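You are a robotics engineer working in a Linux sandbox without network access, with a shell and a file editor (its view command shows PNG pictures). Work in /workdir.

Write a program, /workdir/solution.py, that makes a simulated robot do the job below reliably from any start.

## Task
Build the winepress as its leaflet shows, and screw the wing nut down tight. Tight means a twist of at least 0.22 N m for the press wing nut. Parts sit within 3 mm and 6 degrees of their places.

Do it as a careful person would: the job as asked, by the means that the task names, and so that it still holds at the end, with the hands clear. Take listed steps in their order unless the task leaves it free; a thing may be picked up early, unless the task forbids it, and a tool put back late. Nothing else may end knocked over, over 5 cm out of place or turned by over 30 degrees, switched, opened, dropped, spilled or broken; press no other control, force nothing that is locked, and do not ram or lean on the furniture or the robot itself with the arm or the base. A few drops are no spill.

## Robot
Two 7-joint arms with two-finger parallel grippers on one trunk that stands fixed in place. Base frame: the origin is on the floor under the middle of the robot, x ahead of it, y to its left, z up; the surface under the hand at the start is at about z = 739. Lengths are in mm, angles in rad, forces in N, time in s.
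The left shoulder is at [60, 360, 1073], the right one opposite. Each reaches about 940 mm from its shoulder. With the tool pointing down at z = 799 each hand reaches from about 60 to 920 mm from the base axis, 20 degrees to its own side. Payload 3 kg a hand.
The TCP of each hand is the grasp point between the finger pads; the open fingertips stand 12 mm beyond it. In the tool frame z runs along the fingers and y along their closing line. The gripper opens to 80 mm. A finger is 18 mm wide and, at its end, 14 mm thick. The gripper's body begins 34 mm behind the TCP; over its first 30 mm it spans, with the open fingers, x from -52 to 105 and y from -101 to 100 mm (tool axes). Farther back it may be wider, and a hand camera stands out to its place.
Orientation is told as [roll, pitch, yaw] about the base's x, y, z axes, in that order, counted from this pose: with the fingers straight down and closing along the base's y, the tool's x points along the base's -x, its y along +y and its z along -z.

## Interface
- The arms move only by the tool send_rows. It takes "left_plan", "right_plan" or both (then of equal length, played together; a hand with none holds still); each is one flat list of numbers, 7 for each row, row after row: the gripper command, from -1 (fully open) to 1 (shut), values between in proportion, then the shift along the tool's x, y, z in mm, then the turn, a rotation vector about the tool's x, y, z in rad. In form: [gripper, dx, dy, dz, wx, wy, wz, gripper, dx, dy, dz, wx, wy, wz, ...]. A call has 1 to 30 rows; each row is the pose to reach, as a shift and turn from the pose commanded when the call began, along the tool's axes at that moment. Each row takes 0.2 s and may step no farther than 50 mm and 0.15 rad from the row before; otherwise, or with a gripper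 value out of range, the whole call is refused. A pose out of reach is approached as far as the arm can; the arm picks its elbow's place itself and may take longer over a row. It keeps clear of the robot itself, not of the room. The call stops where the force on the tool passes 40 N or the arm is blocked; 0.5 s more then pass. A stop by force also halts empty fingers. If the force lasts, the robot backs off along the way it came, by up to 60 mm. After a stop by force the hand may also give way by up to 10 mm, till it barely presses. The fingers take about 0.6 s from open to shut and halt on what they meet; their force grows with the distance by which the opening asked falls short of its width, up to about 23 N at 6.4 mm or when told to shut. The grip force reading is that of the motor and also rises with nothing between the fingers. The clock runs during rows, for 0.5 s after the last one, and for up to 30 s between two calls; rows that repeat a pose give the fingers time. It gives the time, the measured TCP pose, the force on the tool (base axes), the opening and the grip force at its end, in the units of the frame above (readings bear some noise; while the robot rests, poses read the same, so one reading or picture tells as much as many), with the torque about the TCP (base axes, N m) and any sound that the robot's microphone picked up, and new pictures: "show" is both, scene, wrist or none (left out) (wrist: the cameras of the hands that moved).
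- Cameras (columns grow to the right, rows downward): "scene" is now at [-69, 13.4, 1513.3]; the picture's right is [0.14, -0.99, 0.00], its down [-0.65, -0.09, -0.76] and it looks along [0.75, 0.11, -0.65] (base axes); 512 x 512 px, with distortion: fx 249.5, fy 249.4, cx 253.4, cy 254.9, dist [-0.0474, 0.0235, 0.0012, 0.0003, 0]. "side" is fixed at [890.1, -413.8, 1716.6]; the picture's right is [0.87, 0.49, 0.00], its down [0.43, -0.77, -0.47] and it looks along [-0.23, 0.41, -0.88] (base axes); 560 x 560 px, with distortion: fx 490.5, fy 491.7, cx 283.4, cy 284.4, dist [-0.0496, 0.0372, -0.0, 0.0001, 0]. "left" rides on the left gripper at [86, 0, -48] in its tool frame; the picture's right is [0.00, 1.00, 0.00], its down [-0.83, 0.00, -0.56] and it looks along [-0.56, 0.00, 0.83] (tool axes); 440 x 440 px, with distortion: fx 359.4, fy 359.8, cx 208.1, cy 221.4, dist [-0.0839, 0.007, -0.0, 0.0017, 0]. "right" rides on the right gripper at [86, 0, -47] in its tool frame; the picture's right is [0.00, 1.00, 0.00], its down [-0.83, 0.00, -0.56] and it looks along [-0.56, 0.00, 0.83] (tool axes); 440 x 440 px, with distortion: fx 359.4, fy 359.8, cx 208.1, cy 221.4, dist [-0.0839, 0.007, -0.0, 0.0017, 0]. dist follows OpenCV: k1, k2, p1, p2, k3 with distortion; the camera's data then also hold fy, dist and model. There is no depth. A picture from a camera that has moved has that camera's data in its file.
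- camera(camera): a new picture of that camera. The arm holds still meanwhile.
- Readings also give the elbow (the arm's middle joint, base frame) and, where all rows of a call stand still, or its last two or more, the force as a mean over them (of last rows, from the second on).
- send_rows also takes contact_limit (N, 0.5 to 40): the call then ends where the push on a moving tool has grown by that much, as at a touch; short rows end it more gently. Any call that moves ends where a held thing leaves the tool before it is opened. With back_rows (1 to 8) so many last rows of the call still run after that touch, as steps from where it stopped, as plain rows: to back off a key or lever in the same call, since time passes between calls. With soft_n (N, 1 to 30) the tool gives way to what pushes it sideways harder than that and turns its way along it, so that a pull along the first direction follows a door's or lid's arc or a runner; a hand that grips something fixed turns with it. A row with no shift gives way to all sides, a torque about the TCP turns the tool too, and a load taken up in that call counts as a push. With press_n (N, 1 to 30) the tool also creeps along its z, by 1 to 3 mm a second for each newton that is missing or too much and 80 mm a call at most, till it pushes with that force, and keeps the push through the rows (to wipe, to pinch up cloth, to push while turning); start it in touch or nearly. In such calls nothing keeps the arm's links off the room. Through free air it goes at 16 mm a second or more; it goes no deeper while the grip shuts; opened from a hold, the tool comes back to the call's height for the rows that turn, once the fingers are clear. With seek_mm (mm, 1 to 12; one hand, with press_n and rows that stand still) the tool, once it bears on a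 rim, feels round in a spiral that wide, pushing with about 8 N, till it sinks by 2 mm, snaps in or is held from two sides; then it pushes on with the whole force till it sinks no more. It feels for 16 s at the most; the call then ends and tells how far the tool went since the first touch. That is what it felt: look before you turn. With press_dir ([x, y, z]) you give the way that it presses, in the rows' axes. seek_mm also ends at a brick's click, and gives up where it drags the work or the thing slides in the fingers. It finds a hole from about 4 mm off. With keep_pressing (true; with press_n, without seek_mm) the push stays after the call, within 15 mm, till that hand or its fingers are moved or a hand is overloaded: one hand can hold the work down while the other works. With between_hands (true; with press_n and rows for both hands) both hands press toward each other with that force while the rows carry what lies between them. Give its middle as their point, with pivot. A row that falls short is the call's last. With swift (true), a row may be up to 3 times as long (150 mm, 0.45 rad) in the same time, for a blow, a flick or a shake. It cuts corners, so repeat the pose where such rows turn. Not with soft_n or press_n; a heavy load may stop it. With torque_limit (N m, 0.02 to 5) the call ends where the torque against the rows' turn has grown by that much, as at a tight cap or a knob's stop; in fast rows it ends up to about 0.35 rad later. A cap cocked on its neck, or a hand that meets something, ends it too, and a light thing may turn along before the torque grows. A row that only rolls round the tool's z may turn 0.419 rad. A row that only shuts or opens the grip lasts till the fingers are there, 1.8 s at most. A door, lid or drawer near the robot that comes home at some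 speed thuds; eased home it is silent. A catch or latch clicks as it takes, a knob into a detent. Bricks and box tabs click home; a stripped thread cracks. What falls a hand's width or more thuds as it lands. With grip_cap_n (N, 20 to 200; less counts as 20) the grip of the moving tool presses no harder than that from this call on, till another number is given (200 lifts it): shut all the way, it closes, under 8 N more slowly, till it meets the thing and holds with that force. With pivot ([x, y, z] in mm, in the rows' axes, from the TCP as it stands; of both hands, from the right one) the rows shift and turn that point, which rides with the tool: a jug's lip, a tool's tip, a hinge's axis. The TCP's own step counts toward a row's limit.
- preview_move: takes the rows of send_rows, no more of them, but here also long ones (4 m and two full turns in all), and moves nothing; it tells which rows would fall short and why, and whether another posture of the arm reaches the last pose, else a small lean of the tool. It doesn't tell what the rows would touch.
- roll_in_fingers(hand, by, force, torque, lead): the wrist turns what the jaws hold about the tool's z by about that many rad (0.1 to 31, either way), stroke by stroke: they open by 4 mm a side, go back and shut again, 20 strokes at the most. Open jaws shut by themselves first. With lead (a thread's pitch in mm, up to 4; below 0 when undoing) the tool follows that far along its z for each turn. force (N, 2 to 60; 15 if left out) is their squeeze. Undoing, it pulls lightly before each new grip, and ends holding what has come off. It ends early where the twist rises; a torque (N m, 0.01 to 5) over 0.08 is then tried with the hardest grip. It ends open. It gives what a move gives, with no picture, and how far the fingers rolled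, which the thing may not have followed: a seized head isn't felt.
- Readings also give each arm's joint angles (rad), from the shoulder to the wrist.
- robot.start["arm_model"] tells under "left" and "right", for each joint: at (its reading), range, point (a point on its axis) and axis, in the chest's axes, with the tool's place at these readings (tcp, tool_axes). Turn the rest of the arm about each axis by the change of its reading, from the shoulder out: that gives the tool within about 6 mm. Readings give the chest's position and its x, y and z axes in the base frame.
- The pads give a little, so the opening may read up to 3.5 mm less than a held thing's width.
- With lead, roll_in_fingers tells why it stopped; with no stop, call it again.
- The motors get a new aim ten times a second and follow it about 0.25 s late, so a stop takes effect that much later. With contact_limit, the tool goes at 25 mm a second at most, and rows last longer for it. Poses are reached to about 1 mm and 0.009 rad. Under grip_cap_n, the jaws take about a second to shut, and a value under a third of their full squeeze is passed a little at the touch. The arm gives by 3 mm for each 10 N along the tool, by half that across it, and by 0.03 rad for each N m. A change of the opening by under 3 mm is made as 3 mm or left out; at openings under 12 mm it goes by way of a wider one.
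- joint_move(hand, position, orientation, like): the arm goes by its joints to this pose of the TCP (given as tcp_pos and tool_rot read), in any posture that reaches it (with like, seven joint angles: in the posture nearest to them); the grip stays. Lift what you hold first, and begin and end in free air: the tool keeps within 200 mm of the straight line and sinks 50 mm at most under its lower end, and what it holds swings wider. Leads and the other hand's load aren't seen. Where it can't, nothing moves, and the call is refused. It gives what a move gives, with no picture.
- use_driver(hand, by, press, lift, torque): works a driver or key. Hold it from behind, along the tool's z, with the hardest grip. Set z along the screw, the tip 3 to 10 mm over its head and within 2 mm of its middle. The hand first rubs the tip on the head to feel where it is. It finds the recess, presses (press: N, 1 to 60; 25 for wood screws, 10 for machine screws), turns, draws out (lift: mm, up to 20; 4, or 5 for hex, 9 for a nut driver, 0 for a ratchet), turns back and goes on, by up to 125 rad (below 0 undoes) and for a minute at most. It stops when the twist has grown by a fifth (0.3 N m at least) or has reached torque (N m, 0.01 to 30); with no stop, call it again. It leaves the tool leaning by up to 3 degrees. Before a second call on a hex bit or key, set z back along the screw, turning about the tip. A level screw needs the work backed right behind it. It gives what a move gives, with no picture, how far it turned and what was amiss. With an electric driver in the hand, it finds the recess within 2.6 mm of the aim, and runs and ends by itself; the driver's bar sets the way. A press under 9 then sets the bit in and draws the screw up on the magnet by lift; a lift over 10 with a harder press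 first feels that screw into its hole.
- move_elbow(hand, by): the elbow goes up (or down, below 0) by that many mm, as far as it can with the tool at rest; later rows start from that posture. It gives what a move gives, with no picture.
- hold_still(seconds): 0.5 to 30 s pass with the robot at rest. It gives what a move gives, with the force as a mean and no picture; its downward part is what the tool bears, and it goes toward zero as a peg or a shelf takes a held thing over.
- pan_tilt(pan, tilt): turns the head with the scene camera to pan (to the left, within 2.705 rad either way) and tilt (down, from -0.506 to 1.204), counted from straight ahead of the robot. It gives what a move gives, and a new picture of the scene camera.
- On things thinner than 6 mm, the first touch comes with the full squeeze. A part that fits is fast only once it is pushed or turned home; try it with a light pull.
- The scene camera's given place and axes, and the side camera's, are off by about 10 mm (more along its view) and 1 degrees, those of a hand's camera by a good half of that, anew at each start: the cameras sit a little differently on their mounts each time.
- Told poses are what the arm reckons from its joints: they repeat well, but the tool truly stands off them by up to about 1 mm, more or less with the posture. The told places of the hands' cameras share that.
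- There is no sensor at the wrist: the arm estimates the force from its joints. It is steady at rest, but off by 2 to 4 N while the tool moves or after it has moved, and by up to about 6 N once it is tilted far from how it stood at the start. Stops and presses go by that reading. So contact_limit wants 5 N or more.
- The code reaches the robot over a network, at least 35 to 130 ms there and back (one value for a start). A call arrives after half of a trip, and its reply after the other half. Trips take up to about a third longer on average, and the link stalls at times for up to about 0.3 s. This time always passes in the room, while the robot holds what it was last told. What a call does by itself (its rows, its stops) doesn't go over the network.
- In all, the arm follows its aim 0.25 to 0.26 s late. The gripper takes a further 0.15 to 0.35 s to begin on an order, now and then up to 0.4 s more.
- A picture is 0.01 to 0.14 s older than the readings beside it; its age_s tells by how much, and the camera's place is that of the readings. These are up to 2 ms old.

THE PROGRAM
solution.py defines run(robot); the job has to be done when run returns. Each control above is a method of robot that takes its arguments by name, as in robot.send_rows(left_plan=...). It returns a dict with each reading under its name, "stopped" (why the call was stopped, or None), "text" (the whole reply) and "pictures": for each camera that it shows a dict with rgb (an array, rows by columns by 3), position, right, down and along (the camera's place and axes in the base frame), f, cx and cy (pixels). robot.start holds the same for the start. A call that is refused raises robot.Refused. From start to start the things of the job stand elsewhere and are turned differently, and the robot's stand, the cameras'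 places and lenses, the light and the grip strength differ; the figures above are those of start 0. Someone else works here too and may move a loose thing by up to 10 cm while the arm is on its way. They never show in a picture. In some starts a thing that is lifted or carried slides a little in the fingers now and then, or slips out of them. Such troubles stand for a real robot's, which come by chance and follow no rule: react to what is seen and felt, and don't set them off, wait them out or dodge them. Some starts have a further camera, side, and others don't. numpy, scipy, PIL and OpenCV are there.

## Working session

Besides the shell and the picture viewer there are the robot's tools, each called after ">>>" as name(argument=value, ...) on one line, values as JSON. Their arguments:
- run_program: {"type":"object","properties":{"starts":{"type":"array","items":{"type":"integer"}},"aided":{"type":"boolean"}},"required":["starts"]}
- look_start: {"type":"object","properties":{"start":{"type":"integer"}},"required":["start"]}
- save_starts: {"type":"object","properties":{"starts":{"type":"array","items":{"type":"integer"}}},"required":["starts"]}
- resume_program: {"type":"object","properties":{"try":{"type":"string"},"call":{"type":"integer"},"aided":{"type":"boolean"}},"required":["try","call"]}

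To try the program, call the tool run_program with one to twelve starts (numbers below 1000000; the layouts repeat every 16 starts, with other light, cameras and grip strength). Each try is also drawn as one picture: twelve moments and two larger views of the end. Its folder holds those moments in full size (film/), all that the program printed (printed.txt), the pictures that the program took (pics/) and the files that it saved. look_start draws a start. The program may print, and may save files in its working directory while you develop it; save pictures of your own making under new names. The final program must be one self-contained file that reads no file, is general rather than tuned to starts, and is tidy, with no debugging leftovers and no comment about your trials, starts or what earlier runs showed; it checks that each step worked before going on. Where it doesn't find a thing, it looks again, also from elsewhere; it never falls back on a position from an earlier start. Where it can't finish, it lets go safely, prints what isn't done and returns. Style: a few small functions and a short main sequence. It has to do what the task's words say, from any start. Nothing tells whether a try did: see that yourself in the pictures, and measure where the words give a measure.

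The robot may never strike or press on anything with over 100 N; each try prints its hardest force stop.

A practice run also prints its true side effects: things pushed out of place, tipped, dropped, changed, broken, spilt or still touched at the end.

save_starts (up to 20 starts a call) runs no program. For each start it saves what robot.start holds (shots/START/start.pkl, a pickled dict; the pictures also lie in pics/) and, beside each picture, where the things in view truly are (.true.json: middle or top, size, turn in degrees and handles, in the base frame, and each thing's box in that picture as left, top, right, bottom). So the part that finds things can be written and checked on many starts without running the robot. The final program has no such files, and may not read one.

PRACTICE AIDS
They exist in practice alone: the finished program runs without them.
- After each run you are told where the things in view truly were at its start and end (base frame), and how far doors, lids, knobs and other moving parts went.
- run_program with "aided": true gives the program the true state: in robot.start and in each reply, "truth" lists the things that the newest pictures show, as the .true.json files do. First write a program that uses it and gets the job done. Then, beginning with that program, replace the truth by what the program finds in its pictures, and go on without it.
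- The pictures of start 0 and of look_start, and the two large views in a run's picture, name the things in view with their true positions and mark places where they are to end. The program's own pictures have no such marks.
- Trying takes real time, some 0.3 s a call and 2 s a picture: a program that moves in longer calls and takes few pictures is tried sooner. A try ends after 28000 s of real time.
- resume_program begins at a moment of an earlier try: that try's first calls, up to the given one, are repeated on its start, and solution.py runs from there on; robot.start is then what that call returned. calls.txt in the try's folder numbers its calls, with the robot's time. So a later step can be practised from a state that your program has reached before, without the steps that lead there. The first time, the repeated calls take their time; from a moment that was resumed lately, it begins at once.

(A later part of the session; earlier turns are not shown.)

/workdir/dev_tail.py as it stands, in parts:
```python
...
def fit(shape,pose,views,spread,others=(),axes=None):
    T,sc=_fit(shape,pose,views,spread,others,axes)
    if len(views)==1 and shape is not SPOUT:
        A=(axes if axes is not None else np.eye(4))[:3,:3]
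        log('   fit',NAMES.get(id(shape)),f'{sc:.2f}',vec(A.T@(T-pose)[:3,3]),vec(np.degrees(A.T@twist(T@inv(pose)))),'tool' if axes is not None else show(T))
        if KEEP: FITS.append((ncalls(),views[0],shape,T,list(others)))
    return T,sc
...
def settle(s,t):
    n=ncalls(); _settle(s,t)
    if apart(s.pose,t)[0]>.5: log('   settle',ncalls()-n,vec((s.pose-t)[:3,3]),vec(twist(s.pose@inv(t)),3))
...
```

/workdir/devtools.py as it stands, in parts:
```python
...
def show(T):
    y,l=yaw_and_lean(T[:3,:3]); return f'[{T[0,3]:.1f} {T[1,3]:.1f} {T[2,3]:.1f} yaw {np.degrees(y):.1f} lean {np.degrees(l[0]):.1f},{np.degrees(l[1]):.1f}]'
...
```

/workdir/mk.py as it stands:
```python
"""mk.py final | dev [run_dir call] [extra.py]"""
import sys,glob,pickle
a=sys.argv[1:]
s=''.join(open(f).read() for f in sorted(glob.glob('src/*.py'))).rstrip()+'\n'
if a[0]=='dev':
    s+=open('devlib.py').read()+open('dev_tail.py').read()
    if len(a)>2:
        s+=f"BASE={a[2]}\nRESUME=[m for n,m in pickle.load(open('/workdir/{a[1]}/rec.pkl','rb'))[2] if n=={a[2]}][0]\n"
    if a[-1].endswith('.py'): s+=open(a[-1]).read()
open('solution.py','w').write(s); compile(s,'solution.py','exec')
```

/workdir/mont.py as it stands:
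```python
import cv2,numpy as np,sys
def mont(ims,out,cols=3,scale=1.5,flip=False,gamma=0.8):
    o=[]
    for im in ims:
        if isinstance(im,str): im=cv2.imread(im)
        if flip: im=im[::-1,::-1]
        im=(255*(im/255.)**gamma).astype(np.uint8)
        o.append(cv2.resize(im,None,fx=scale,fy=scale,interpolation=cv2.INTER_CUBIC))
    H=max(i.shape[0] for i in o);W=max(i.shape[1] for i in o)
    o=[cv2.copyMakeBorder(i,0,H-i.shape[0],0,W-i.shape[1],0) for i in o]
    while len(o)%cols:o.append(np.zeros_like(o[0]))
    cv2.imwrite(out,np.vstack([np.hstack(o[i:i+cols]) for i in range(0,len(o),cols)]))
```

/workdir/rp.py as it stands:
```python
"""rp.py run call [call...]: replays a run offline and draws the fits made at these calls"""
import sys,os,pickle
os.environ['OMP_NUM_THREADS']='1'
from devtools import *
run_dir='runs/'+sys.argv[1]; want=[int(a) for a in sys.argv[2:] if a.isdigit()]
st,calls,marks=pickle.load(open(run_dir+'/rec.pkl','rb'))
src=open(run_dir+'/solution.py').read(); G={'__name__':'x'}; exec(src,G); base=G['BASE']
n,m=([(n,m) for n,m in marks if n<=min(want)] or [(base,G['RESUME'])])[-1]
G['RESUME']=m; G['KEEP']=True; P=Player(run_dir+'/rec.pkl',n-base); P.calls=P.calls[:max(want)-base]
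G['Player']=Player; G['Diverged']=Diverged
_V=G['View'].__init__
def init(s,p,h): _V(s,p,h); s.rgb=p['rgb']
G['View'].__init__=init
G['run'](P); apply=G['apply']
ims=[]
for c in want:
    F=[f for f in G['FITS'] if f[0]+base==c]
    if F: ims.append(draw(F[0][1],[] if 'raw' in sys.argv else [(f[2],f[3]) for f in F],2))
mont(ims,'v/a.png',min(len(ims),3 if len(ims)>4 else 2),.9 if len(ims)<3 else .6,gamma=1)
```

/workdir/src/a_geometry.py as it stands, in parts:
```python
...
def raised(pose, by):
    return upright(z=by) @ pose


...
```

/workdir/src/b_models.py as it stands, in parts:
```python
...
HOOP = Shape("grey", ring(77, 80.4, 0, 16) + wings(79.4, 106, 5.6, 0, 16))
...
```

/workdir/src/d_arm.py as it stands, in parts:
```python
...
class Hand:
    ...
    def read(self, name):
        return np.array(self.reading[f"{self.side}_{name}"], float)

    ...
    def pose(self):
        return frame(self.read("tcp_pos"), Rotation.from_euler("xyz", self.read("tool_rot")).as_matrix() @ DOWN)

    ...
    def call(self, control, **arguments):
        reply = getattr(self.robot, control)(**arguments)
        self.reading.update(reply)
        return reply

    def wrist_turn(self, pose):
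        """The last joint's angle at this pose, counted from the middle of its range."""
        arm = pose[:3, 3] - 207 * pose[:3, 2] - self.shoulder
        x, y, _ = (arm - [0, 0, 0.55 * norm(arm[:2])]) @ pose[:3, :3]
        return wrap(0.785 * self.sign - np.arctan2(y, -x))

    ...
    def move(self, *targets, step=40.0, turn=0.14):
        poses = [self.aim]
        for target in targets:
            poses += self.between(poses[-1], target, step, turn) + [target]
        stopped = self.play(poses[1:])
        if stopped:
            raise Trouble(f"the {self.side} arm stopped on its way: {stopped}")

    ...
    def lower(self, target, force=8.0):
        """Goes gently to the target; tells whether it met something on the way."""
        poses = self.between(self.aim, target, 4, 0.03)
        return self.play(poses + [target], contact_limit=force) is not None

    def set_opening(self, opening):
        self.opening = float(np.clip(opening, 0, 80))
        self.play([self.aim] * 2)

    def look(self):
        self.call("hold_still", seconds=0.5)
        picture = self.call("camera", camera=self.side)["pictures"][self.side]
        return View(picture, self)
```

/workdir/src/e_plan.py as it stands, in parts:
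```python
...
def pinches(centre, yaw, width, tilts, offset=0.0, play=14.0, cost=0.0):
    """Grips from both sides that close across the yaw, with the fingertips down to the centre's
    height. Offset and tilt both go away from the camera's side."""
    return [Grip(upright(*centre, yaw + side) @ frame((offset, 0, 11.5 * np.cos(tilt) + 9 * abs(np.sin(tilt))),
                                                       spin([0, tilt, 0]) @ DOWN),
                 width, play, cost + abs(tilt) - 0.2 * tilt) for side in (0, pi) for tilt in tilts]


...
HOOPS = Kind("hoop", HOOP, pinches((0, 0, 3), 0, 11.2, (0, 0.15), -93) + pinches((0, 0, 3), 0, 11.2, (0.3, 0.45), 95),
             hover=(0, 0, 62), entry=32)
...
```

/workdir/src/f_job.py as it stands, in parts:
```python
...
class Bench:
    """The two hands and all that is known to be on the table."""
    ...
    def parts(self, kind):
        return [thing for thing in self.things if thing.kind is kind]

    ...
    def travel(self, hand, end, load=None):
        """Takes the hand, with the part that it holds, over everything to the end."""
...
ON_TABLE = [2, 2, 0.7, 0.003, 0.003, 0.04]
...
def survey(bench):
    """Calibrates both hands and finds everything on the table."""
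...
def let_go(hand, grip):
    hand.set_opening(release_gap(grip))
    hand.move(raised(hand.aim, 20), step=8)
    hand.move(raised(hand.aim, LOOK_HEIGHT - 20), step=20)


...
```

```bash
cd /workdir; cut -c1-190 runs/011_start0/log.txt
```

```text
  85 MOVE board right w20.1 tilt 0.30 cost 1.79 [530.7 -243.1 738.9 y-88.8 l0.0,0.0] -> [719.2 100.9 794.8 y90.2 l0.0,-0.0]
  91    fit BOARD 0.94 (0.3 -0.4 -0.6) (-0.1 0.1 -0.1) [531.0 -243.5 738.3 y-88.9 l-0.0,0.1]
  96    settle 5 (0.1 0.4 -0.9) (-0.004 -0.005 0.001)
  97    play right {'contact_limit': 8.0} None err (0.5 -0.8 -0.5) F (0.8 0.6 0.2) z 773.9
 102    settle 5 (0.5 -0.8 -0.3) (-0.004 0.004 -0.000)
 103    gap 19.5 force 22.8
 109    fit PRESS 0.67 (0.6 0.5 0.2) (0.0 -0.0 -0.2) [720.4 101.4 739.0 y-0.0 l0.0,-0.0]
 109    fit BOARD 0.81 (1.5 0.6 -0.6) (0.1 0.2 0.1) tool
 114    settle 5 (-0.0 0.1 0.7) (0.003 0.005 -0.002)
 115    play right {'contact_limit': 8.0} None err (0.1 -0.0 0.6) F (-0.2 1.0 -2.2) z 827.8
 118    put -0.44436907712155715
 120    fit PRESS 0.75 (0.7 0.7 0.4) (0.0 -0.1 -0.3) [720.4 101.6 739.2 y-0.1 l0.0,-0.1]
 120    fit BOARD 0.92 (0.0 0.0 -0.7) (0.1 -0.3 -0.2) [719.9 101.6 794.5 y89.7 l0.1,-0.4]
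 120    stands [-0.5 0.0 55.3 y89.8 l0.1,-0.3] ([690.0, 100.0, 812.0], 90.0, 0, [795.0, 829.0])
 120 MOVE block right w20.2 tilt 0.30 cost 2.15 [806.4 -221.8 739.3 y-172.2 l-0.0,-0.0] -> [719.8 74.8 823.8 y-179.8 l0.0,-0.0]
 127    fit BLOCK 0.98 (0.5 0.1 -0.6) (0.0 -0.1 -0.1) [806.9 -221.7 738.7 y-172.2 l-0.0,-0.1]
 132    settle 5 (0.3 -0.9 0.3) (0.005 -0.002 0.001)
 133    play right {'contact_limit': 8.0} None err (0.2 -0.2 -0.3) F (1.0 0.2 -1.7) z 762.0
 138    settle 5 (-0.0 0.8 0.2) (-0.007 0.003 -0.005)
 139    gap 19.9 force 22.9
 145    fit PRESS 0.74 (1.0 -0.1 0.6) (-0.0 -0.0 -0.3) [720.8 100.8 739.4 y-0.1 l0.0,-0.0]
 145    fit BLOCK 0.82 (-0.3 -0.7 0.0) (-0.0 0.1 0.2) tool
 151    play right {'contact_limit': 8.0} None err (-0.4 0.3 0.4) F (2.0 1.0 -0.2) z 845.5
 154    put -0.6572429522602086
 156    fit PRESS 0.77 (1.2 0.4 0.7) (0.0 -0.0 -0.2) [720.9 101.3 739.5 y-0.0 l0.1,-0.0]
 156    fit BLOCK 1.00 (0.1 0.3 -0.5) (-0.3 -0.4 0.3) [720.9 75.5 823.9 y-179.7 l-0.2,-0.4]
 156    stands [0.1 -25.8 84.5 y-179.7 l-0.3,-0.4] ([720.0, 74.0, 839.0], 0.0, 0, [824.0, 854.0])
 156 MOVE block right w20.2 tilt 0.30 cost 1.63 [806.9 -276.4 739.5 y-12.3 l0.0,0.0] -> [719.6 127.0 823.8 y0.2 l0.0,-0.0]
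 162    fit BLOCK 0.96 (0.6 -0.4 -0.9) (-0.0 -0.1 0.1) [807.5 -276.7 738.6 y-12.2 l-0.0,-0.0]
 168    play right {'contact_limit': 8.0} None err (0.1 -0.3 0.2) F (0.9 0.7 1.2) z 762.4
 173    gap 20.0 force 23.2
 179    fit PRESS 0.73 (1.3 0.1 0.8) (0.0 -0.1 -0.3) [721.0 101.1 739.7 y-0.1 l0.0,-0.1]
 179    fit BLOCK 0.78 (0.2 -1.1 -0.4) (-0.0 0.3 0.1) tool
 182    fit PRESS 0.73 (1.3 0.1 0.7) (0.0 -0.0 -0.2) [721.1 101.1 739.5 y-0.1 l0.1,-0.0]
 182    fit BLOCK 0.77 (0.1 0.1 0.0) (-0.0 -0.5 0.0) tool
 187    settle 5 (-0.7 -0.1 -0.1) (-0.000 0.003 0.000)
 188    play right {'contact_limit': 8.0} None err (-0.4 -0.1 0.5) F (0.9 1.0 -1.8) z 845.0
 191    put -0.6204262502318514
 193    fit PRESS 0.76 (1.4 0.4 0.5) (0.0 -0.0 -0.3) [721.1 101.3 739.3 y-0.1 l0.0,-0.0]
 193    fit BLOCK 0.95 (-0.2 -0.4 -0.5) (0.1 -0.4 0.1) [720.9 127.0 823.9 y-0.0 l0.2,-0.5]
 193    stands [-0.2 25.7 84.5 y0.1 l0.1,-0.4] ([720.0, 126.0, 839.0], 0.0, 0, [824.0, 854.0])
 193 MOVE block right w20.2 tilt 0.30 cost 1.62 [864.0 -325.4 739.2 y-175.7 l-0.0,0.0] -> [693.6 100.8 848.8 y-89.8 l0.0,-0.0]
 199    fit BLOCK 0.99 (0.5 -0.1 -0.7) (0.0 -0.1 -0.0) [864.6 -325.6 738.5 y-175.7 l-0.0,-0.1]
 204    settle 5 (0.8 0.4 -0.0) (0.000 0.001 -0.001)
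 205    play right {'contact_limit': 8.0} None err (0.3 -0.2 -0.3) F (0.9 0.0 -0.6) z 761.8
 211    gap 20.0 force 22.6
 218    fit PRESS 0.71 (0.9 0.6 0.6) (0.0 -0.1 -0.2) [720.6 101.5 739.4 y-0.0 l0.1,-0.1]
 218    fit BLOCK 0.79 (0.5 0.7 -0.8) (-0.1 0.2 0.1) tool
 221    play right {'contact_limit': 8.0} None err (0.1 0.4 0.0) F (1.8 2.0 -0.2) z 869.2
 224    put -0.913948657770991
 226    fit PRESS 0.77 (0.8 0.5 0.4) (-0.0 -0.0 -0.3) [720.5 101.4 739.2 y-0.1 l0.0,-0.1]
 226    fit BLOCK 0.97 (-0.0 0.7 -0.7) (0.4 0.1 0.2) [694.3 102.0 848.5 y-89.9 l0.4,0.0]
 226    stands [-26.1 0.6 109.3 y-89.8 l0.4,0.1]
 226 MOVE block right w5 tilt 0.00 cost 6.65 [771.6 -174.0 739.7 y-176.5 l-0.0,0.0] -> [755.0 -235.0 739.0 y-176.5 l0.0,0.0]
 232    fit BLOCK 0.87 (-0.2 0.2 -1.2) (0.1 -0.0 -0.2) [771.4 -173.8 738.5 y-176.7 l0.1,-0.0]
 234    play right {'contact_limit': 8.0} None err (-0.3 -0.0 -0.4) F (1.1 2.4 -0.2) z 777.6
 236    gap 4.1 force 23.0
 242    fit PRESS 0.00 (0.0 0.0 0.0) (0.0 -0.0 0.0) [719.7 100.9 738.8 y0.2 l0.0,-0.0]
 242    fit BLOCK 0.21 (3.7 -1.4 3.0) (0.3 0.8 -0.5) tool
 245    fit PRESS 0.00 (0.0 0.0 0.0) (0.0 -0.0 0.0) [719.7 100.9 738.8 y0.2 l0.0,-0.0]
 245    fit BLOCK 0.22 (-1.0 -2.1 -3.9) (-0.0 -1.6 -0.2) tool
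 248    fit PRESS 0.00 (0.0 0.0 0.0) (0.0 -0.0 0.0) [719.7 100.9 738.8 y0.2 l0.0,-0.0]
 248    fit BLOCK 0.13 (-3.7 -0.1 -1.7) (0.0 0.5 0.2) tool
 254    settle 5 (0.6 0.2 0.7) (0.001 -0.001 -0.002)
 255    play right {'contact_limit': 8.0} None err (-0.0 -0.1 4.7) F (-0.2 -1.0 4.7) z 777.4
 258    put 3.632639908318062
 260    fit PRESS 0.00 (0.0 0.0 0.0) (0.0 -0.0 0.0) [719.7 100.9 738.8 y0.2 l0.0,-0.0]
 260    fit BLOCK 0.94 (-2.8 -0.9 -0.6) (0.4 -0.2 -0.7) [752.2 -235.9 738.4 y-177.2 l0.4,-0.2]
 260    stands [31.4 -337.0 -0.2 y-177.4 l0.4,-0.2] ([752.0, -237.0, 754.0], 3.0, 0, [739.0, 769.0])
 260 MOVE block right w20.2 tilt 0.40 cost 1.67 [752.2 -235.9 738.4 y-177.2 l0.4,-0.2] -> [745.8 100.9 848.8 y-89.8 l0.0,-0.0]
 266    fit BLOCK 0.98 (0.6 0.1 0.0) (-0.0 -0.0 -0.0) [752.8 -235.8 738.4 y-177.2 l0.4,-0.2]
 268    play right {'contact_limit': 8.0} None err (0.1 0.5 -0.1) F (2.4 1.8 -0.6) z 762.3
 270    gap 20.0 force 23.0
 277    fit PRESS 0.78 (0.9 0.6 0.3) (0.0 -0.0 -0.2) [720.6 101.5 739.1 y-0.0 l0.0,-0.0]
 277    fit BLOCK 0.84 (0.3 0.7 -0.1) (0.0 -0.3 0.1) tool
 283    play right {'contact_limit': 8.0} None err (0.2 0.2 0.3) F (2.4 1.2 -2.3) z 870.2
 286    put -0.6840707327245035
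 288    fit PRESS 0.81 (0.8 0.9 0.2) (0.0 -0.0 -0.2) [720.5 101.8 739.1 y-0.0 l0.1,-0.0]
 288    fit BLOCK 0.92 (0.1 0.4 -0.7) (0.3 0.0 0.2) [746.6 102.1 848.4 y-89.8 l0.3,-0.0]
 288    stands [26.2 0.4 109.3 y-89.8 l0.3,0.0] ([746.0, 100.0, 864.0], 90.0, 0, [849.0, 879.0])
 288 MOVE stave left w34 tilt 0.35 cost 1.24 [897.8 257.9 750.0 y179.7 l-0.0,0.0] -> [698.2 166.4 794.9 y108.2 l0.0,-0.0]
 297    fit STAVE 0.92 (-0.2 -0.6 -0.1) (0.0 0.0 -0.1) [897.6 257.3 749.9 y179.6 l0.0,0.0]
 302    settle 5 (-0.8 0.1 -0.8) (0.002 -0.001 0.007)
 303    play left {'contact_limit': 8.0} None err (-1.0 -0.1 -0.3) F (0.1 1.4 1.0) z 835.5
 309    gap 34.0 force 23.0
 316    fit PRESS 0.77 (0.4 -0.0 0.4) (-0.0 0.0 -0.0) [720.2 100.9 739.2 y0.2 l0.0,0.0]
 316    fit STAVE 0.96 (-0.2 0.5 -0.6) (-0.3 -0.4 -0.1) tool
 321    settle 5 (0.1 -1.0 -0.9) (0.002 -0.000 -0.002)
 322    play left {'contact_limit': 8.0} None err (-0.5 -0.7 -0.2) F (-0.5 -2.0 1.8) z 883.4
 325    put -0.22331246136194238
 327    fit PRESS 0.79 (0.6 -0.0 0.3) (-0.0 0.0 -0.0) [720.4 100.9 739.1 y0.2 l0.0,0.0]
 327    fit STAVE 0.88 (-0.0 -0.5 0.8) (0.2 0.2 0.0) [698.8 166.0 795.9 y108.2 l0.2,0.2]
 327    stands [-21.4 65.1 56.8 y108.0 l0.2,0.2] ([699.0, 165.0, 844.0], -72.0, 0, [795.0, 893.0])
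 327 MOVE stave right w10 tilt 0.30 cost 1.55 [815.0 -89.5 750.3 y-176.3 l-0.0,0.0] -> [741.3 35.3 794.8 y108.2 l0.0,-0.0]
 336    fit STAVE 0.89 (0.0 0.9 0.0) (0.0 -0.0 -0.3) [815.1 -88.6 750.3 y-176.6 l-0.0,-0.0]
 342    play right {'contact_limit': 8.0} None err (0.1 -0.3 0.4) F (1.9 -0.3 -0.2) z 846.3
 348    gap 9.2 force 23.3
 355    fit PRESS 0.84 (1.0 0.7 0.3) (0.0 -0.0 -0.2) [720.8 101.6 739.1 y-0.0 l0.1,-0.0]
 355    fit STAVE 0.85 (-0.6 -1.9 -0.3) (0.5 -0.5 0.0) tool
 358    fit PRESS 0.84 (1.1 0.7 0.4) (0.0 -0.0 -0.2) [720.8 101.6 739.2 y-0.0 l0.0,-0.0]
 358    fit STAVE 0.89 (0.3 0.2 -0.2) (0.0 0.1 -0.1) tool
 364    play right {'contact_limit': 8.0} None err (0.5 -0.1 -0.3) F (0.8 0.7 -0.8) z 893.2
 367    put -0.2722160215436702
 369    fit PRESS 0.77 (1.2 0.8 0.5) (0.1 0.0 -0.2) [721.0 101.7 739.3 y-0.1 l0.1,-0.0]
 369    fit STAVE 0.83 (0.6 -0.1 1.4) (0.0 -0.0 -0.3) [742.8 35.9 796.5 y107.7 l0.1,-0.0]
 369    stands [21.9 -65.7 57.4 y107.7 l0.0,-0.0] ([741.0, 34.0, 844.0], -72.0, 0, [795.0, 893.0])
 369 MOVE stave left w10 tilt 0.15 cost 0.76 [847.8 258.2 750.0 y179.7 l-0.0,0.0] -> [740.8 166.6 794.9 y-107.8 l0.0,-0.0]
 378    fit STAVE 0.83 (-0.1 -1.0 -0.1) (0.0 0.1 0.2) [847.7 257.2 749.8 y179.8 l-0.0,0.1]
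 384    play left {'contact_limit': 8.0} None err (-0.3 -0.2 0.5) F (0.2 -0.2 -0.6) z 845.1
 386    gap 9.2 force 23.1
 393    fit PRESS 0.85 (0.4 -0.1 0.3) (0.0 -0.0 -0.0) [720.2 100.8 739.2 y0.2 l0.1,-0.0]
 393    fit STAVE 0.79 (-0.3 -0.8 -0.2) (0.4 -0.4 -0.1) tool
 396    play left {'contact_limit': 8.0} None err (-0.5 0.4 0.1) F (0.7 0.1 1.2) z 892.9
 399    put 0.10929154388432494
 401    fit PRESS 0.80 (0.7 -0.2 0.2) (-0.0 0.0 -0.0) [720.4 100.8 739.0 y0.2 l0.0,-0.0]
 401    fit STAVE 0.85 (0.2 0.3 0.8) (0.0 -0.0 -0.1) [741.7 166.7 795.8 y-107.9 l0.0,-0.0]
 401    stands [21.5 65.9 56.8 y-108.1 l0.0,-0.0] ([741.0, 166.0, 844.0], 72.0, 0, [795.0, 893.0])
 401 MOVE stave right w10 tilt 0.15 cost 1.22 [765.1 -92.8 750.3 y-176.3 l-0.0,0.0] -> [698.6 35.2 794.8 y-107.8 l0.0,-0.0]
 410    fit STAVE 0.82 (0.2 0.9 0.0) (0.0 -0.0 -0.3) [765.3 -91.9 750.3 y-176.5 l-0.0,0.0]
 415    settle 5 (-0.0 -0.1 0.6) (-0.003 -0.000 -0.005)
 416    play right {'contact_limit': 8.0} None err (-0.1 -0.3 0.1) F (0.9 0.2 -1.8) z 845.1
 421    settle 5 (0.4 0.5 0.4) (0.002 0.000 -0.002)
 422    gap 9.2 force 22.8
 428    fit PRESS 0.81 (0.6 0.4 0.8) (-0.0 -0.0 -0.2) [720.3 101.4 739.6 y-0.0 l0.0,-0.0]
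 428    fit STAVE 0.83 (-2.3 -0.0 -1.1) (0.6 -1.1 0.2) tool
 431    fit PRESS 0.81 (0.5 0.4 0.5) (0.0 0.0 -0.2) [720.2 101.3 739.3 y-0.0 l0.0,-0.0]
 431    fit STAVE 0.83 (-0.0 -0.1 0.1) (0.1 -0.0 -0.1) tool
 434    play right {'contact_limit': 8.0} None err (-0.0 -0.3 -0.1) F (-0.4 -0.6 -1.0) z 892.3
 437    put -0.09342003999469739
 439    fit PRESS 0.78 (0.7 0.7 0.4) (0.0 -0.0 -0.2) [720.4 101.7 739.3 y-0.0 l0.1,-0.0]
 439    fit STAVE 0.84 (-0.9 0.1 1.3) (0.1 0.1 -0.2) [698.1 36.1 796.4 y-108.2 l0.1,0.1]
 439    stands [-22.3 -65.5 57.3 y-108.2 l0.1,0.1] ([699.0, 34.0, 844.0], 72.0, 0, [795.0, 893.0])
 439 MOVE stave left w10 tilt 0.15 cost 0.48 [797.8 258.5 750.0 y179.7 l-0.0,0.0] -> [663.8 141.3 794.8 y144.2 l0.0,-0.0]
 448    fit STAVE 0.87 (-0.4 -0.0 -0.1) (0.0 -0.1 -0.0) [797.4 258.5 749.8 y179.7 l-0.0,-0.1]
 454    play left {'contact_limit': 8.0} None err (0.5 0.0 0.2) F (0.7 0.1 0.7) z 844.7
 457    gap 9.3 force 22.7
 463    fit PRESS 0.82 (0.4 -0.1 0.1) (-0.0 -0.0 -0.0) [720.1 100.8 738.9 y0.1 l0.0,-0.0]
 463    fit STAVE 0.78 (-0.2 0.4 -0.1) (-0.5 -0.1 0.1) tool
 468    settle 5 (-0.6 -0.1 -0.5) (-0.002 -0.004 0.001)
 469    play left {'contact_limit': 8.0} None err (-0.3 0.0 -0.2) F (2.1 -0.7 0.7) z 892.3
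 472    put -0.177359451908373
 474    fit PRESS 0.79 (0.2 0.1 -0.1) (0.0 -0.0 -0.0) [720.0 101.0 738.7 y0.1 l0.0,-0.0]
 474    fit STAVE 0.86 (-0.2 0.2 0.6) (0.1 0.3 -0.0) [663.8 141.6 795.3 y144.1 l0.1,0.2]
 474    stands [-56.1 40.7 56.6 y144.0 l0.1,0.3] ([664.0, 140.0, 844.0], -36.0, 0, [795.0, 893.0])
 474 MOVE stave left w10 tilt -0.15 cost 0.67 [715.2 -96.0 750.3 y-176.3 l-0.0,0.0] -> [775.4 141.6 794.9 y-143.8 l0.0,-0.0]
 480    fit STAVE 0.79 (-0.6 0.7 -0.5) (0.0 -0.0 -0.0) [714.6 -95.3 749.8 y-176.3 l-0.0,-0.0]
 485    settle 5 (-0.2 -0.7 0.4) (-0.000 0.004 -0.002)
 486    play left {'contact_limit': 8.0} None err (0.0 -0.9 -0.3) F (-0.1 -2.2 0.5) z 844.2
 492    gap 9.2 force 23.3
 498    fit PRESS 0.79 (-0.1 -0.6 0.1) (0.0 -0.0 -0.0) [719.6 100.4 738.9 y0.2 l0.1,-0.0]
 498    fit STAVE 0.74 (-1.0 -0.4 0.7) (-0.3 -0.5 -0.2) tool
 503    settle 5 (-0.5 0.2 0.1) (-0.005 -0.005 0.003)
 504    play left {'contact_limit': 8.0} None err (0.4 -0.4 0.1) F (0.5 1.7 1.0) z 893.3
 507    put 0.07908022627856326
 509    fit PRESS 0.78 (-0.1 -0.3 -0.0) (0.0 -0.0 -0.1) [719.6 100.6 738.8 y0.1 l0.0,-0.0]
 509    fit STAVE 0.86 (0.0 0.4 0.5) (0.1 -0.0 0.3) [775.3 141.7 795.3 y-143.5 l0.1,-0.0]
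 509    stands [55.8 41.0 56.5 y-143.7 l0.1,-0.0] ([776.0, 140.0, 844.0], 36.0, 0, [795.0, 893.0])
 509 MOVE stave left w10 tilt 0.00 cost 0.49 [747.8 258.8 750.0 y179.7 l-0.0,0.0] -> [650.7 100.7 794.8 y-179.8 l0.0,-0.0]
 515    fit STAVE 0.85 (-0.5 0.1 -0.0) (0.0 -0.1 -0.0) [747.3 258.9 749.9 y179.6 l-0.0,-0.1]
 519    play left {'contact_limit': 8.0} None err (-0.2 0.4 -0.2) F (-0.4 0.5 0.0) z 843.2
 523    gap 9.3 force 23.5
 529    fit PRESS 0.81 (0.0 0.2 -0.2) (-0.0 -0.0 -0.0) [719.7 101.2 738.6 y0.2 l0.0,-0.0]
 529    fit STAVE 0.83 (-1.1 0.0 -0.1) (-0.3 -0.8 0.0) tool
 535    play left {'contact_limit': 8.0} None err (0.6 -0.0 0.6) F (-0.1 -0.2 0.1) z 891.6
 538    put 0.61736874574936
 540    fit PRESS 0.74 (0.1 0.1 -0.0) (0.0 -0.0 -0.0) [719.8 101.0 738.8 y0.2 l0.0,-0.0]
 540    fit STAVE 0.92 (-0.1 0.2 0.6) (-0.0 0.2 -0.0) [650.7 101.1 795.4 y-179.9 l0.0,0.2]
 540    stands [-69.1 0.2 56.6 y180.0 l-0.0,0.2] ([651.0, 100.0, 844.0], 0.0, 0, [795.0, 893.0])
 540 MOVE stave left w10 tilt 0.00 cost 0.57 [665.4 -99.3 750.3 y-176.3 l-0.0,0.0] -> [788.7 101.1 794.8 y-179.8 l0.0,-0.0]
 546    fit STAVE 0.87 (-0.7 0.5 -0.3) (0.0 -0.1 0.0) [664.7 -98.7 750.0 y-176.3 l0.0,-0.0]
 551    settle 5 (0.3 -0.6 0.2) (-0.000 0.005 -0.000)
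 552    play left {'contact_limit': 8.0} None err (0.2 -0.5 0.6) F (1.1 0.7 0.0) z 844.1
 557    settle 5 (0.5 -0.4 0.6) (-0.002 0.004 -0.000)
 558    gap 9.3 force 22.6
 564    fit PRESS 0.83 (-0.0 -0.4 0.1) (-0.0 -0.0 -0.1) [719.7 100.5 738.9 y0.1 l0.0,-0.0]
 564    fit STAVE 0.75 (0.4 -0.4 0.8) (0.0 0.3 -0.2) tool
 568    play left {'contact_limit': 8.0} None err (0.3 -0.0 0.0) F (-0.3 0.4 0.6) z 892.3
 571    put 0.04814089909294239
 573    fit PRESS 0.76 (0.1 -0.5 -0.0) (-0.0 0.0 -0.0) [719.8 100.4 738.8 y0.1 l0.0,0.0]
 573    fit STAVE 0.87 (0.4 -0.4 0.5) (0.1 -0.1 -0.1) [789.2 100.2 795.2 y-179.9 l0.2,-0.1]
 573    stands [69.4 -0.4 56.5 y179.9 l0.1,-0.1] ([789.0, 99.0, 844.0], 0.0, 0, [795.0, 893.0])
 573 MOVE stave left w10 tilt 0.00 cost 0.76 [697.8 259.1 750.0 y179.7 l-0.0,0.0] -> [664.0 60.1 794.8 y-143.8 l0.0,-0.0]
 579    fit STAVE 0.84 (-0.5 0.2 -0.2) (-0.0 -0.1 0.0) [697.3 259.2 749.8 y179.7 l-0.0,-0.0]
 584    settle 5 (-0.0 -0.5 0.3) (0.001 -0.008 0.005)
 585    play left {'contact_limit': 8.0} None err (0.2 -0.3 0.0) F (0.6 -0.7 0.8) z 843.3
 591    gap 9.3 force 23.3
 597    fit PRESS 0.79 (-0.1 0.0 0.2) (-0.0 -0.0 -0.0) [719.7 100.9 739.0 y0.2 l0.0,-0.0]
 597    fit STAVE 0.85 (-0.4 -0.3 -0.1) (-0.3 -0.4 0.1) tool
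 599    play left {'contact_limit': 8.0} None err (0.0 0.2 -0.6) F (1.7 -0.8 1.1) z 890.8
 602    put -0.5848472291851863
 604    fit PRESS 0.76 (-0.3 0.1 0.1) (0.0 -0.0 -0.0) [719.5 101.0 739.0 y0.2 l0.1,-0.0]
 604    fit STAVE 0.88 (-0.1 -0.2 0.5) (-0.3 0.3 -0.0) [663.6 60.1 795.4 y-143.9 l-0.2,0.2]
 604    stands [-56.0 -40.7 56.5 y-144.0 l-0.3,0.3] ([665.0, 60.0, 844.0], 36.0, 0, [795.0, 893.0])
 604 MOVE stave left w10 tilt 0.15 cost 0.84 [615.5 -102.5 750.4 y-176.3 l-0.0,0.0] -> [775.7 60.5 794.8 y144.2 l0.0,-0.0]
 610    fit STAVE 0.84 (-0.4 0.4 -0.3) (0.0 -0.1 -0.0) [615.1 -102.1 750.1 y-176.3 l0.0,-0.1]
 616    play left {'contact_limit': 8.0} None err (0.3 -0.5 -0.4) F (0.2 -0.7 1.9) z 844.4
 621    settle 5 (0.5 -0.3 0.6) (-0.000 0.001 0.003)
 622    gap 9.2 force 22.9
 628    fit PRESS 0.82 (-0.1 -0.2 -0.1) (0.0 0.0 -0.1) [719.7 100.8 738.7 y0.1 l0.0,-0.0]
 628    fit STAVE 0.86 (-0.3 -0.5 0.7) (0.1 -0.1 -0.4) tool
 634    play left {'contact_limit': 8.0} None err (-0.0 -0.1 0.3) F (0.6 0.7 0.2) z 893.4
 637    put 0.28428877956392284
 639    fit PRESS 0.78 (-0.1 -0.2 -0.1) (0.0 0.0 0.0) [719.7 100.7 738.8 y0.2 l0.1,-0.0]
 639    fit STAVE 0.89 (-0.0 -0.4 0.8) (-0.0 -0.0 -0.3) [775.6 60.0 795.5 y143.9 l0.0,-0.0]
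 639    stands [55.8 -40.9 56.8 y143.7 l-0.0,-0.0] ([776.0, 59.0, 844.0], -36.0, 0, [795.0, 893.0])
 639 MOVE hoop left w11.2 tilt 0.00 cost 0.58 [719.8 433.6 739.7 y158.5 l-0.0,-0.1] -> [719.7 100.8 860.8 y90.2 l0.0,-0.0]
 645    fit HOOP 0.42 (-0.1 0.1 -0.6) (-0.0 -0.2 -0.0) [719.7 433.7 739.1 y158.5 l-0.0,-0.2]
 657 relocated [719.5 433.3 739.6 y-21.8 l-0.0,-0.1]
 657 MOVE hoop left w11.2 tilt 0.00 cost 0.58 [719.5 433.3 739.6 y-21.8 l-0.0,-0.1] -> [719.7 100.8 860.8 y-89.8 l0.0,-0.0]
 663    fit HOOP 0.51 (0.1 0.2 -0.4) (-0.0 -0.1 0.1) [719.6 433.5 739.2 y-21.6 l-0.0,-0.2]
 668    play left {'contact_limit': 8.0} None err (-0.2 0.2 0.1) F (0.6 0.2 0.8) z 755.4
 670    gap 11.9 force 22.6
 673    play left {} stopped in row 9 (left hand): the force on the tool passed its limit at 56 N (the readings are from after the stop); the commanded pose is now the measured one err (-15.
 673 EXC Trouble('the left arm stopped on its way: stopped in row 9 (left hand): the force on the tool passed its limit at 56 N (the readings are from after the stop); the commanded pose is 
```

View /workdir/runs/011_start0/film.png

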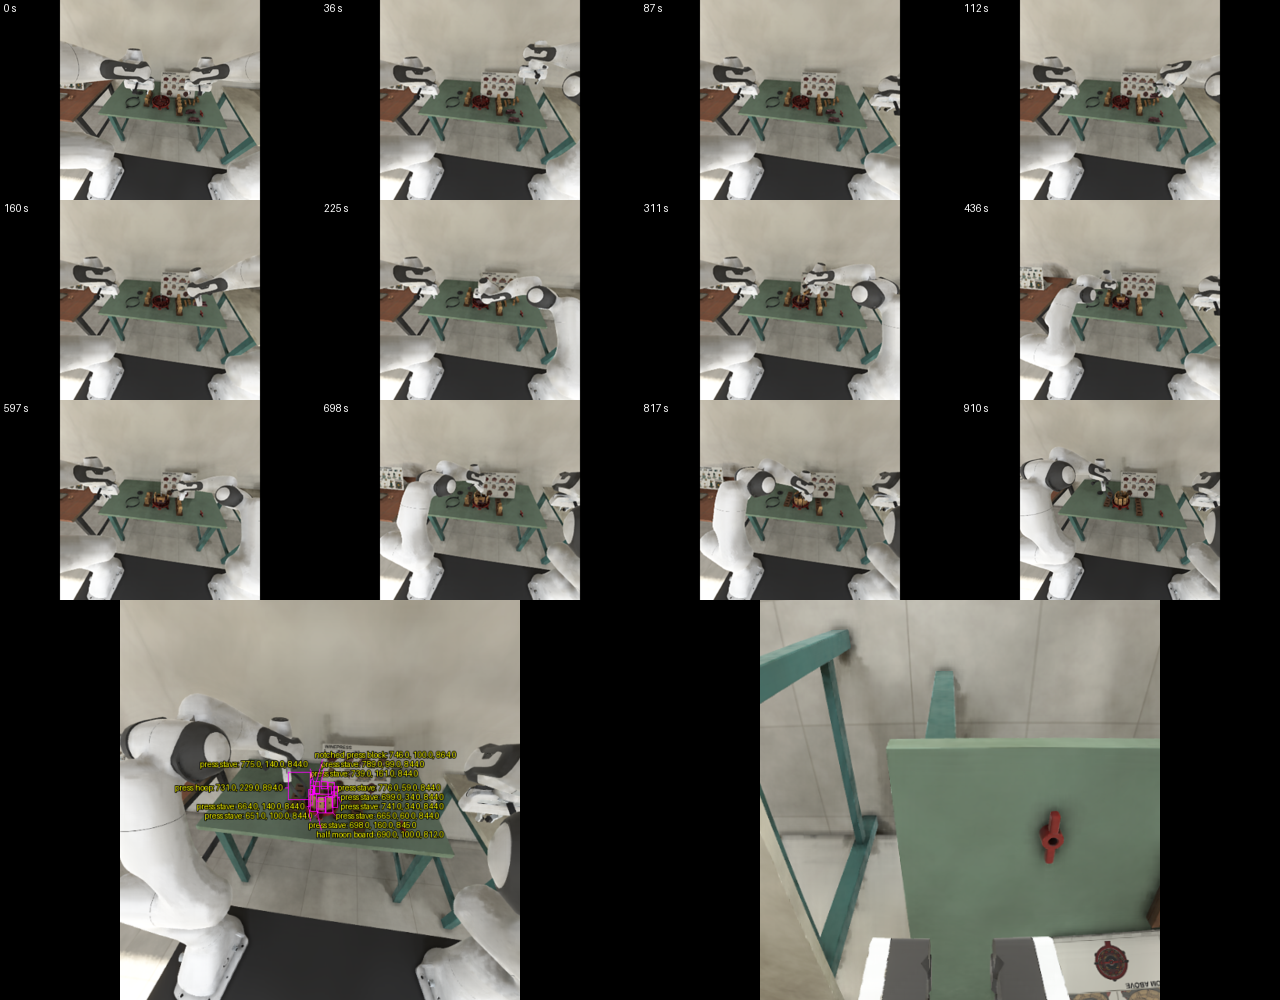

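```bash
cd /workdir
cat > q.py <<'E'
from devtools import *
st,calls,marks=pickle.load(open('runs/011_start0/rec.pkl','rb'))
for i in range(669,674):
    n,kw,r=calls[i-86]; print(i,n,r['left_tcp_pos'],r['left_tool_rot'],r['left_force'],r['left_torque'],r['left_finger_gap'])
    for t in r.get('truth') or []:
        if 'hoop' in t['name']: print(t)
for i in (242,245,248):
    n,kw,r=calls[i-86]; print(i,r.get('right_tcp_pos'),[ (t['centre'],t['tilt'],t['foot_top_z']) for t in r.get('truth') or [] if 'block' in t['name']])
E
python q.py; ls runs/011_start0/film; python rp.py 011_start0 242 645 663
```

```text
669 send_rows [633.1, 467.8, 753.0] [0.0, -0.006, -0.379] [0.1, 1.2, 0.6] [-0.32, -0.08, -0.01] 25.4
{'name': 'press hoop', 'centre': [721.0, 433.0, 747.0], 'size': [212.0, 160.0, 16.0], 'yaw': -22.0, 'tilt': 0, 'foot_top_z': [739.0, 755.0]}
670 send_rows [633.1, 467.8, 753.0] [0.0, -0.006, -0.379] [0.7, 1.3, 0.8] [-0.3, 0.08, 0.01] 11.9
{'name': 'press hoop', 'centre': [721.0, 432.0, 747.0], 'size': [212.0, 160.0, 16.0], 'yaw': -22.0, 'tilt': 0, 'foot_top_z': [739.0, 755.0]}
671 send_rows [633.4, 468.1, 772.9] [0.0, -0.004, -0.379] [0.4, -1.9, -3.1] [0.07, -0.07, 0.01] 11.9
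{'name': 'press hoop', 'centre': [720.0, 433.0, 757.0], 'size': [212.0, 160.0, 16.0], 'yaw': -22.0, 'tilt': 6, 'foot_top_z': [739.0, 776.0]}
672 send_rows [632.6, 467.8, 953.4] [-0.002, 0.0, -0.379] [0.1, -1.6, -2.4] [0.18, 0.23, -0.12] 11.9
{'name': 'press hoop', 'centre': [709.0, 437.0, 902.0], 'size': [212.0, 160.0, 16.0], 'yaw': -22.0, 'tilt': 28, 'foot_top_z': [845.0, 960.0]}
673 send_rows [703.5, 277.0, 970.8] [0.058, -0.003, -1.234] [1.1, 1.9, 3.2] [0.31, -0.37, 0.25] 13.2
{'name': 'press hoop', 'centre': [731.0, 229.0, 894.0], 'size': [212.0, 160.0, 16.0], 'yaw': -61.0, 'tilt': 52, 'foot_top_z': [796.0, 991.0]}
242 None [([757.0, -236.0, 763.0], 8, [742.0, 784.0]), ([720.0, 74.0, 839.0], 0, [824.0, 854.0]), ([720.0, 126.0, 839.0], 0, [824.0, 854.0])]
245 None [([756.0, -233.0, 766.0], 8, [745.0, 787.0]), ([720.0, 74.0, 839.0], 0, [824.0, 854.0]), ([720.0, 126.0, 839.0], 0, [824.0, 854.0])]
248 None [([754.0, -234.0, 762.0], 8, [741.0, 783.0]), ([720.0, 74.0, 839.0], 0, [824.0, 854.0]), ([720.0, 126.0, 839.0], 0, [824.0, 854.0])]
00_0s.png
01_36s.png
02_87s.png
03_112s.png
04_160s.png
05_225s.png
06_311s.png
07_436s.png
08_597s.png
09_698s.png
10_817s.png
11_910s.png
```

View /workdir/v/a.png

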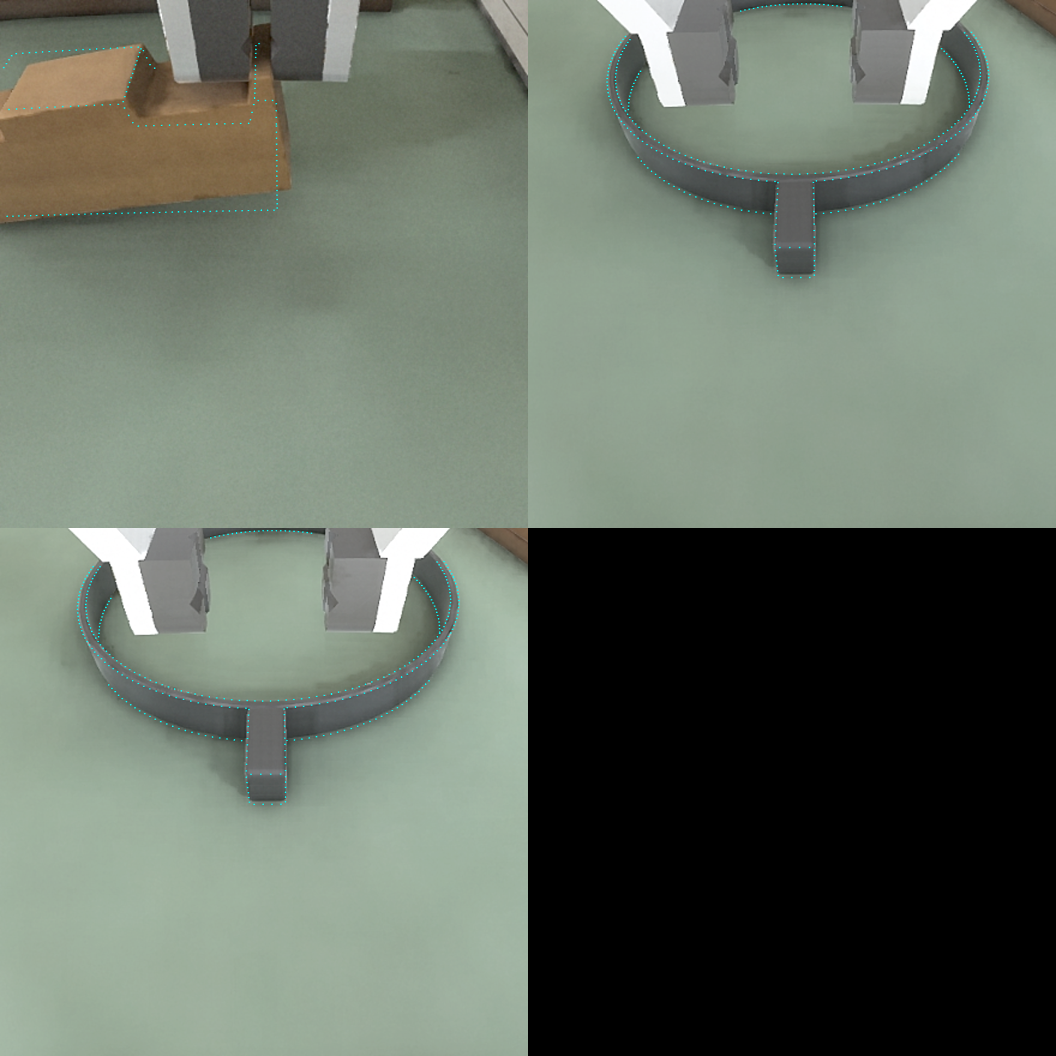

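```bash
cd /workdir && cat > x1.py <<'E'
def _run(robot):
    b=Bench(robot); survey(b); h=b.hands[0]; part=b.parts(HOOPS)[0]
    def tr():
        return [(t['centre'],t['tilt'],t['foot_top_z']) for t in h.reading.get('truth') or [] if 'hoop' in t['name']]
    def inward(gs): return min(gs,key=lambda g:(part.pose@g.pose)[0,3]+100*abs(h.wrist_turn(part.pose@g.pose))/3)
    opts=[('lug wall',inward(pinches((0,0,1.5),0,12,(0,),-89.8))),
          ('lug tilt in',inward(pinches((0,0,1.5),0,12,(-.35,),-93.0))),
          ('across',inward([g for x in(-91.5,91.5) for g in pinches((x,0,8),pi/2,29,(0,))])),
          ('wall',inward([g for x in(-78.5,78.5) for g in pinches((0,x,6),0,3.2,(0,))]))]
    for name,g in opts:
        h.set_opening(g.width+12); b.travel(h,raised(part.pose@g.pose,55))
        part.pose,_=fit(HOOP,part.pose,[h.look()],ON_TABLE)
        T=part.pose@g.pose; h.settle(raised(T,20)); h.lower(raised(T,1)); h.settle(T); h.set_opening(0)
        h.call('hold_still',seconds=1); print(name,show(T),h.gap,h.read('force'),h.read('torque'),tr())
        h.move(raised(T,40),step=6)
        for s in (1,5,10): h.call('hold_still',seconds=s); h.look(); print('   ',h.gap,h.read('force'),h.read('torque'),tr())
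        h.move(raised(T,10),step=6); h.lower(T); let_go(h,g); print('   ',tr())
E
python mk.py dev runs/011_start0 657 x1.py
```

```text
(no output)
```

>>> resume_program(try="011_start0", call=657, aided=true)

```text
start 0: the program ran to its end; ended at 1086 s after 127 calls; force stops 0; side effects: none; picture: runs/012_start0/film.png
truly, at the start (base frame, mm): press stave middle [698.0, 258.0, 798.0], turned 0.0 degrees; press stave middle [748.0, 258.0, 798.0], turned 0.0 degrees; press stave middle [798.0, 257.0, 798.0], turned 0.0 degrees; press stave middle [848.0, 257.0, 798.0], turned 0.0 degrees; press stave middle [898.0, 256.0, 798.0], turned 0.0 degrees; press stave middle [615.0, -104.0, 798.0], turned 4.0 degrees; press stave middle [665.0, -100.0, 798.0], turned 4.0 degrees; press stave middle [715.0, -97.0, 798.0], turned 4.0 degrees; press stave middle [765.0, -94.0, 798.0], turned 4.0 degrees; press stave middle [815.0, -91.0, 798.0], turned 4.0 degrees; press hoop middle [721.0, 433.0, 747.0], turned -22.0 degrees; half moon board middle [560.0, -244.0, 756.0], turned -89.0 degrees; half moon board middle [661.0, -220.0, 756.0], turned -77.0 degrees; notched press block middle [771.0, -175.0, 754.0], turned 3.0 degrees; notched press block middle [806.0, -223.0, 754.0], turned 8.0 degrees; notched press block middle [807.0, -278.0, 754.0], turned -12.0 degrees
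truly, at the end (base frame, mm): press stave middle [665.0, 60.0, 844.0], turned 36.0 degrees; press stave middle [651.0, 100.0, 844.0], turned 0.0 degrees; press stave middle [664.0, 140.0, 844.0], turned -36.0 degrees; press stave middle [741.0, 166.0, 844.0], turned 72.0 degrees; press stave middle [699.0, 165.0, 844.0], turned -72.0 degrees; press stave middle [776.0, 59.0, 844.0], turned -36.0 degrees; press stave middle [789.0, 99.0, 844.0], turned 0.0 degrees; press stave middle [776.0, 140.0, 844.0], turned 36.0 degrees; press stave middle [699.0, 34.0, 844.0], turned 72.0 degrees; press stave middle [741.0, 34.0, 844.0], turned -72.0 degrees; press hoop middle [721.0, 432.0, 747.0], turned -22.0 degrees; half moon board middle [690.0, 100.0, 812.0], turned 90.0 degrees; half moon board middle [750.0, 100.0, 812.0], turned -90.0 degrees; notched press block middle [746.0, 100.0, 864.0], turned 90.0 degrees; notched press block middle [720.0, 74.0, 839.0], turned 0.0 degrees; notched press block middle [720.0, 126.0, 839.0], turned 0.0 degrees
lug wall [636.6 466.7 751.7 y21.1 l0.8,179.7] 11.9 [-0.3 -0.4 -0.7] [-0.13 -0.1   0.12] [([721.0, 432.0, 747.0], 0, [739.0, 755.0])]
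    11.9 [-0.1 -1.2 -3.2] [ 0.26  0.06 -0.22] [([720.0, 433.0, 781.0], 4, [767.0, 796.0])]
    11.9 [ 0.1 -1.2 -3.4] [ 0.25  0.09 -0.22] [([720.0, 433.0, 778.0], 6, [759.0, 797.0])]
    11.9 [ 0.1 -1.  -3.3] [ 0.23  0.07 -0.23] [([719.0, 433.0, 775.0], 8, [753.0, 797.0])]
    [([721.0, 433.0, 747.0], 0, [739.0, 755.0])]
lug tilt in [633.3 467.5 753.7 y-20.8 l57.5,148.9] 11.9 [0.6 0.5 1.2] [-0.34 -0.02 -0.12] [([721.0, 433.0, 747.0], 0, [739.0, 755.0])]
    11.9 [ 1.3 -0.3 -0.5] [-0.05  0.18 -0.07] [([718.0, 434.0, 768.0], 12, [739.0, 797.0])]
    11.9 [ 1.3 -0.1 -0.4] [-0.08  0.17 -0.07] [([718.0, 434.0, 768.0], 12, [739.0, 797.0])]
    11.9 [ 1.2 -0.1 -0.3] [-0.08  0.16 -0.06] [([718.0, 434.0, 768.0], 12, [739.0, 797.0])]
    [([721.0, 433.0, 747.0], 0, [739.0, 755.0])]
across [634.8 467.0 757.5 y104.7 l10.6,179.4] 29.1 [-0.5 -0.4  0.7] [-0.05 -0.18  0.24] [([720.0, 433.0, 747.0], 0, [739.0, 755.0])]
    29.0 [-0.4  0.  -4. ] [-0.05  0.23  0.07] [([720.0, 433.0, 787.0], 0, [779.0, 795.0])]
    29.0 [-0.4 -0.1 -4. ] [-0.05  0.24  0.05] [([720.0, 433.0, 787.0], 0, [779.0, 795.0])]
    29.0 [-0.4 -0.2 -4.1] [-0.03  0.23  0.06] [([720.0, 433.0, 787.0], 0, [779.0, 795.0])]
    [([720.0, 433.0, 747.0], 0, [739.0, 755.0])]
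wall [691.7 359.9 755.8 y17.7 l5.3,179.6] 3.2 [ 1.7  2.1 -0.4] [-0.3   0.2  -0.06] [([720.0, 432.0, 747.0], 0, [739.0, 755.0])]
    3.3 [-1.1  0.3 -2.3] [-0.3  -0.04  0.11] [([720.0, 432.0, 785.0], 1, [775.0, 795.0])]
    3.3 [-1.2  0.5 -2.3] [-0.32 -0.05  0.1 ] [([720.0, 432.0, 785.0], 1, [775.0, 795.0])]
    3.3 [-1.   0.5 -2.4] [-0.31 -0.02  0.1 ] [([720.0, 432.0, 785.0], 1, [774.0, 795.0])]
    [([721.0, 432.0, 747.0], 0, [739.0, 755.0])]
```

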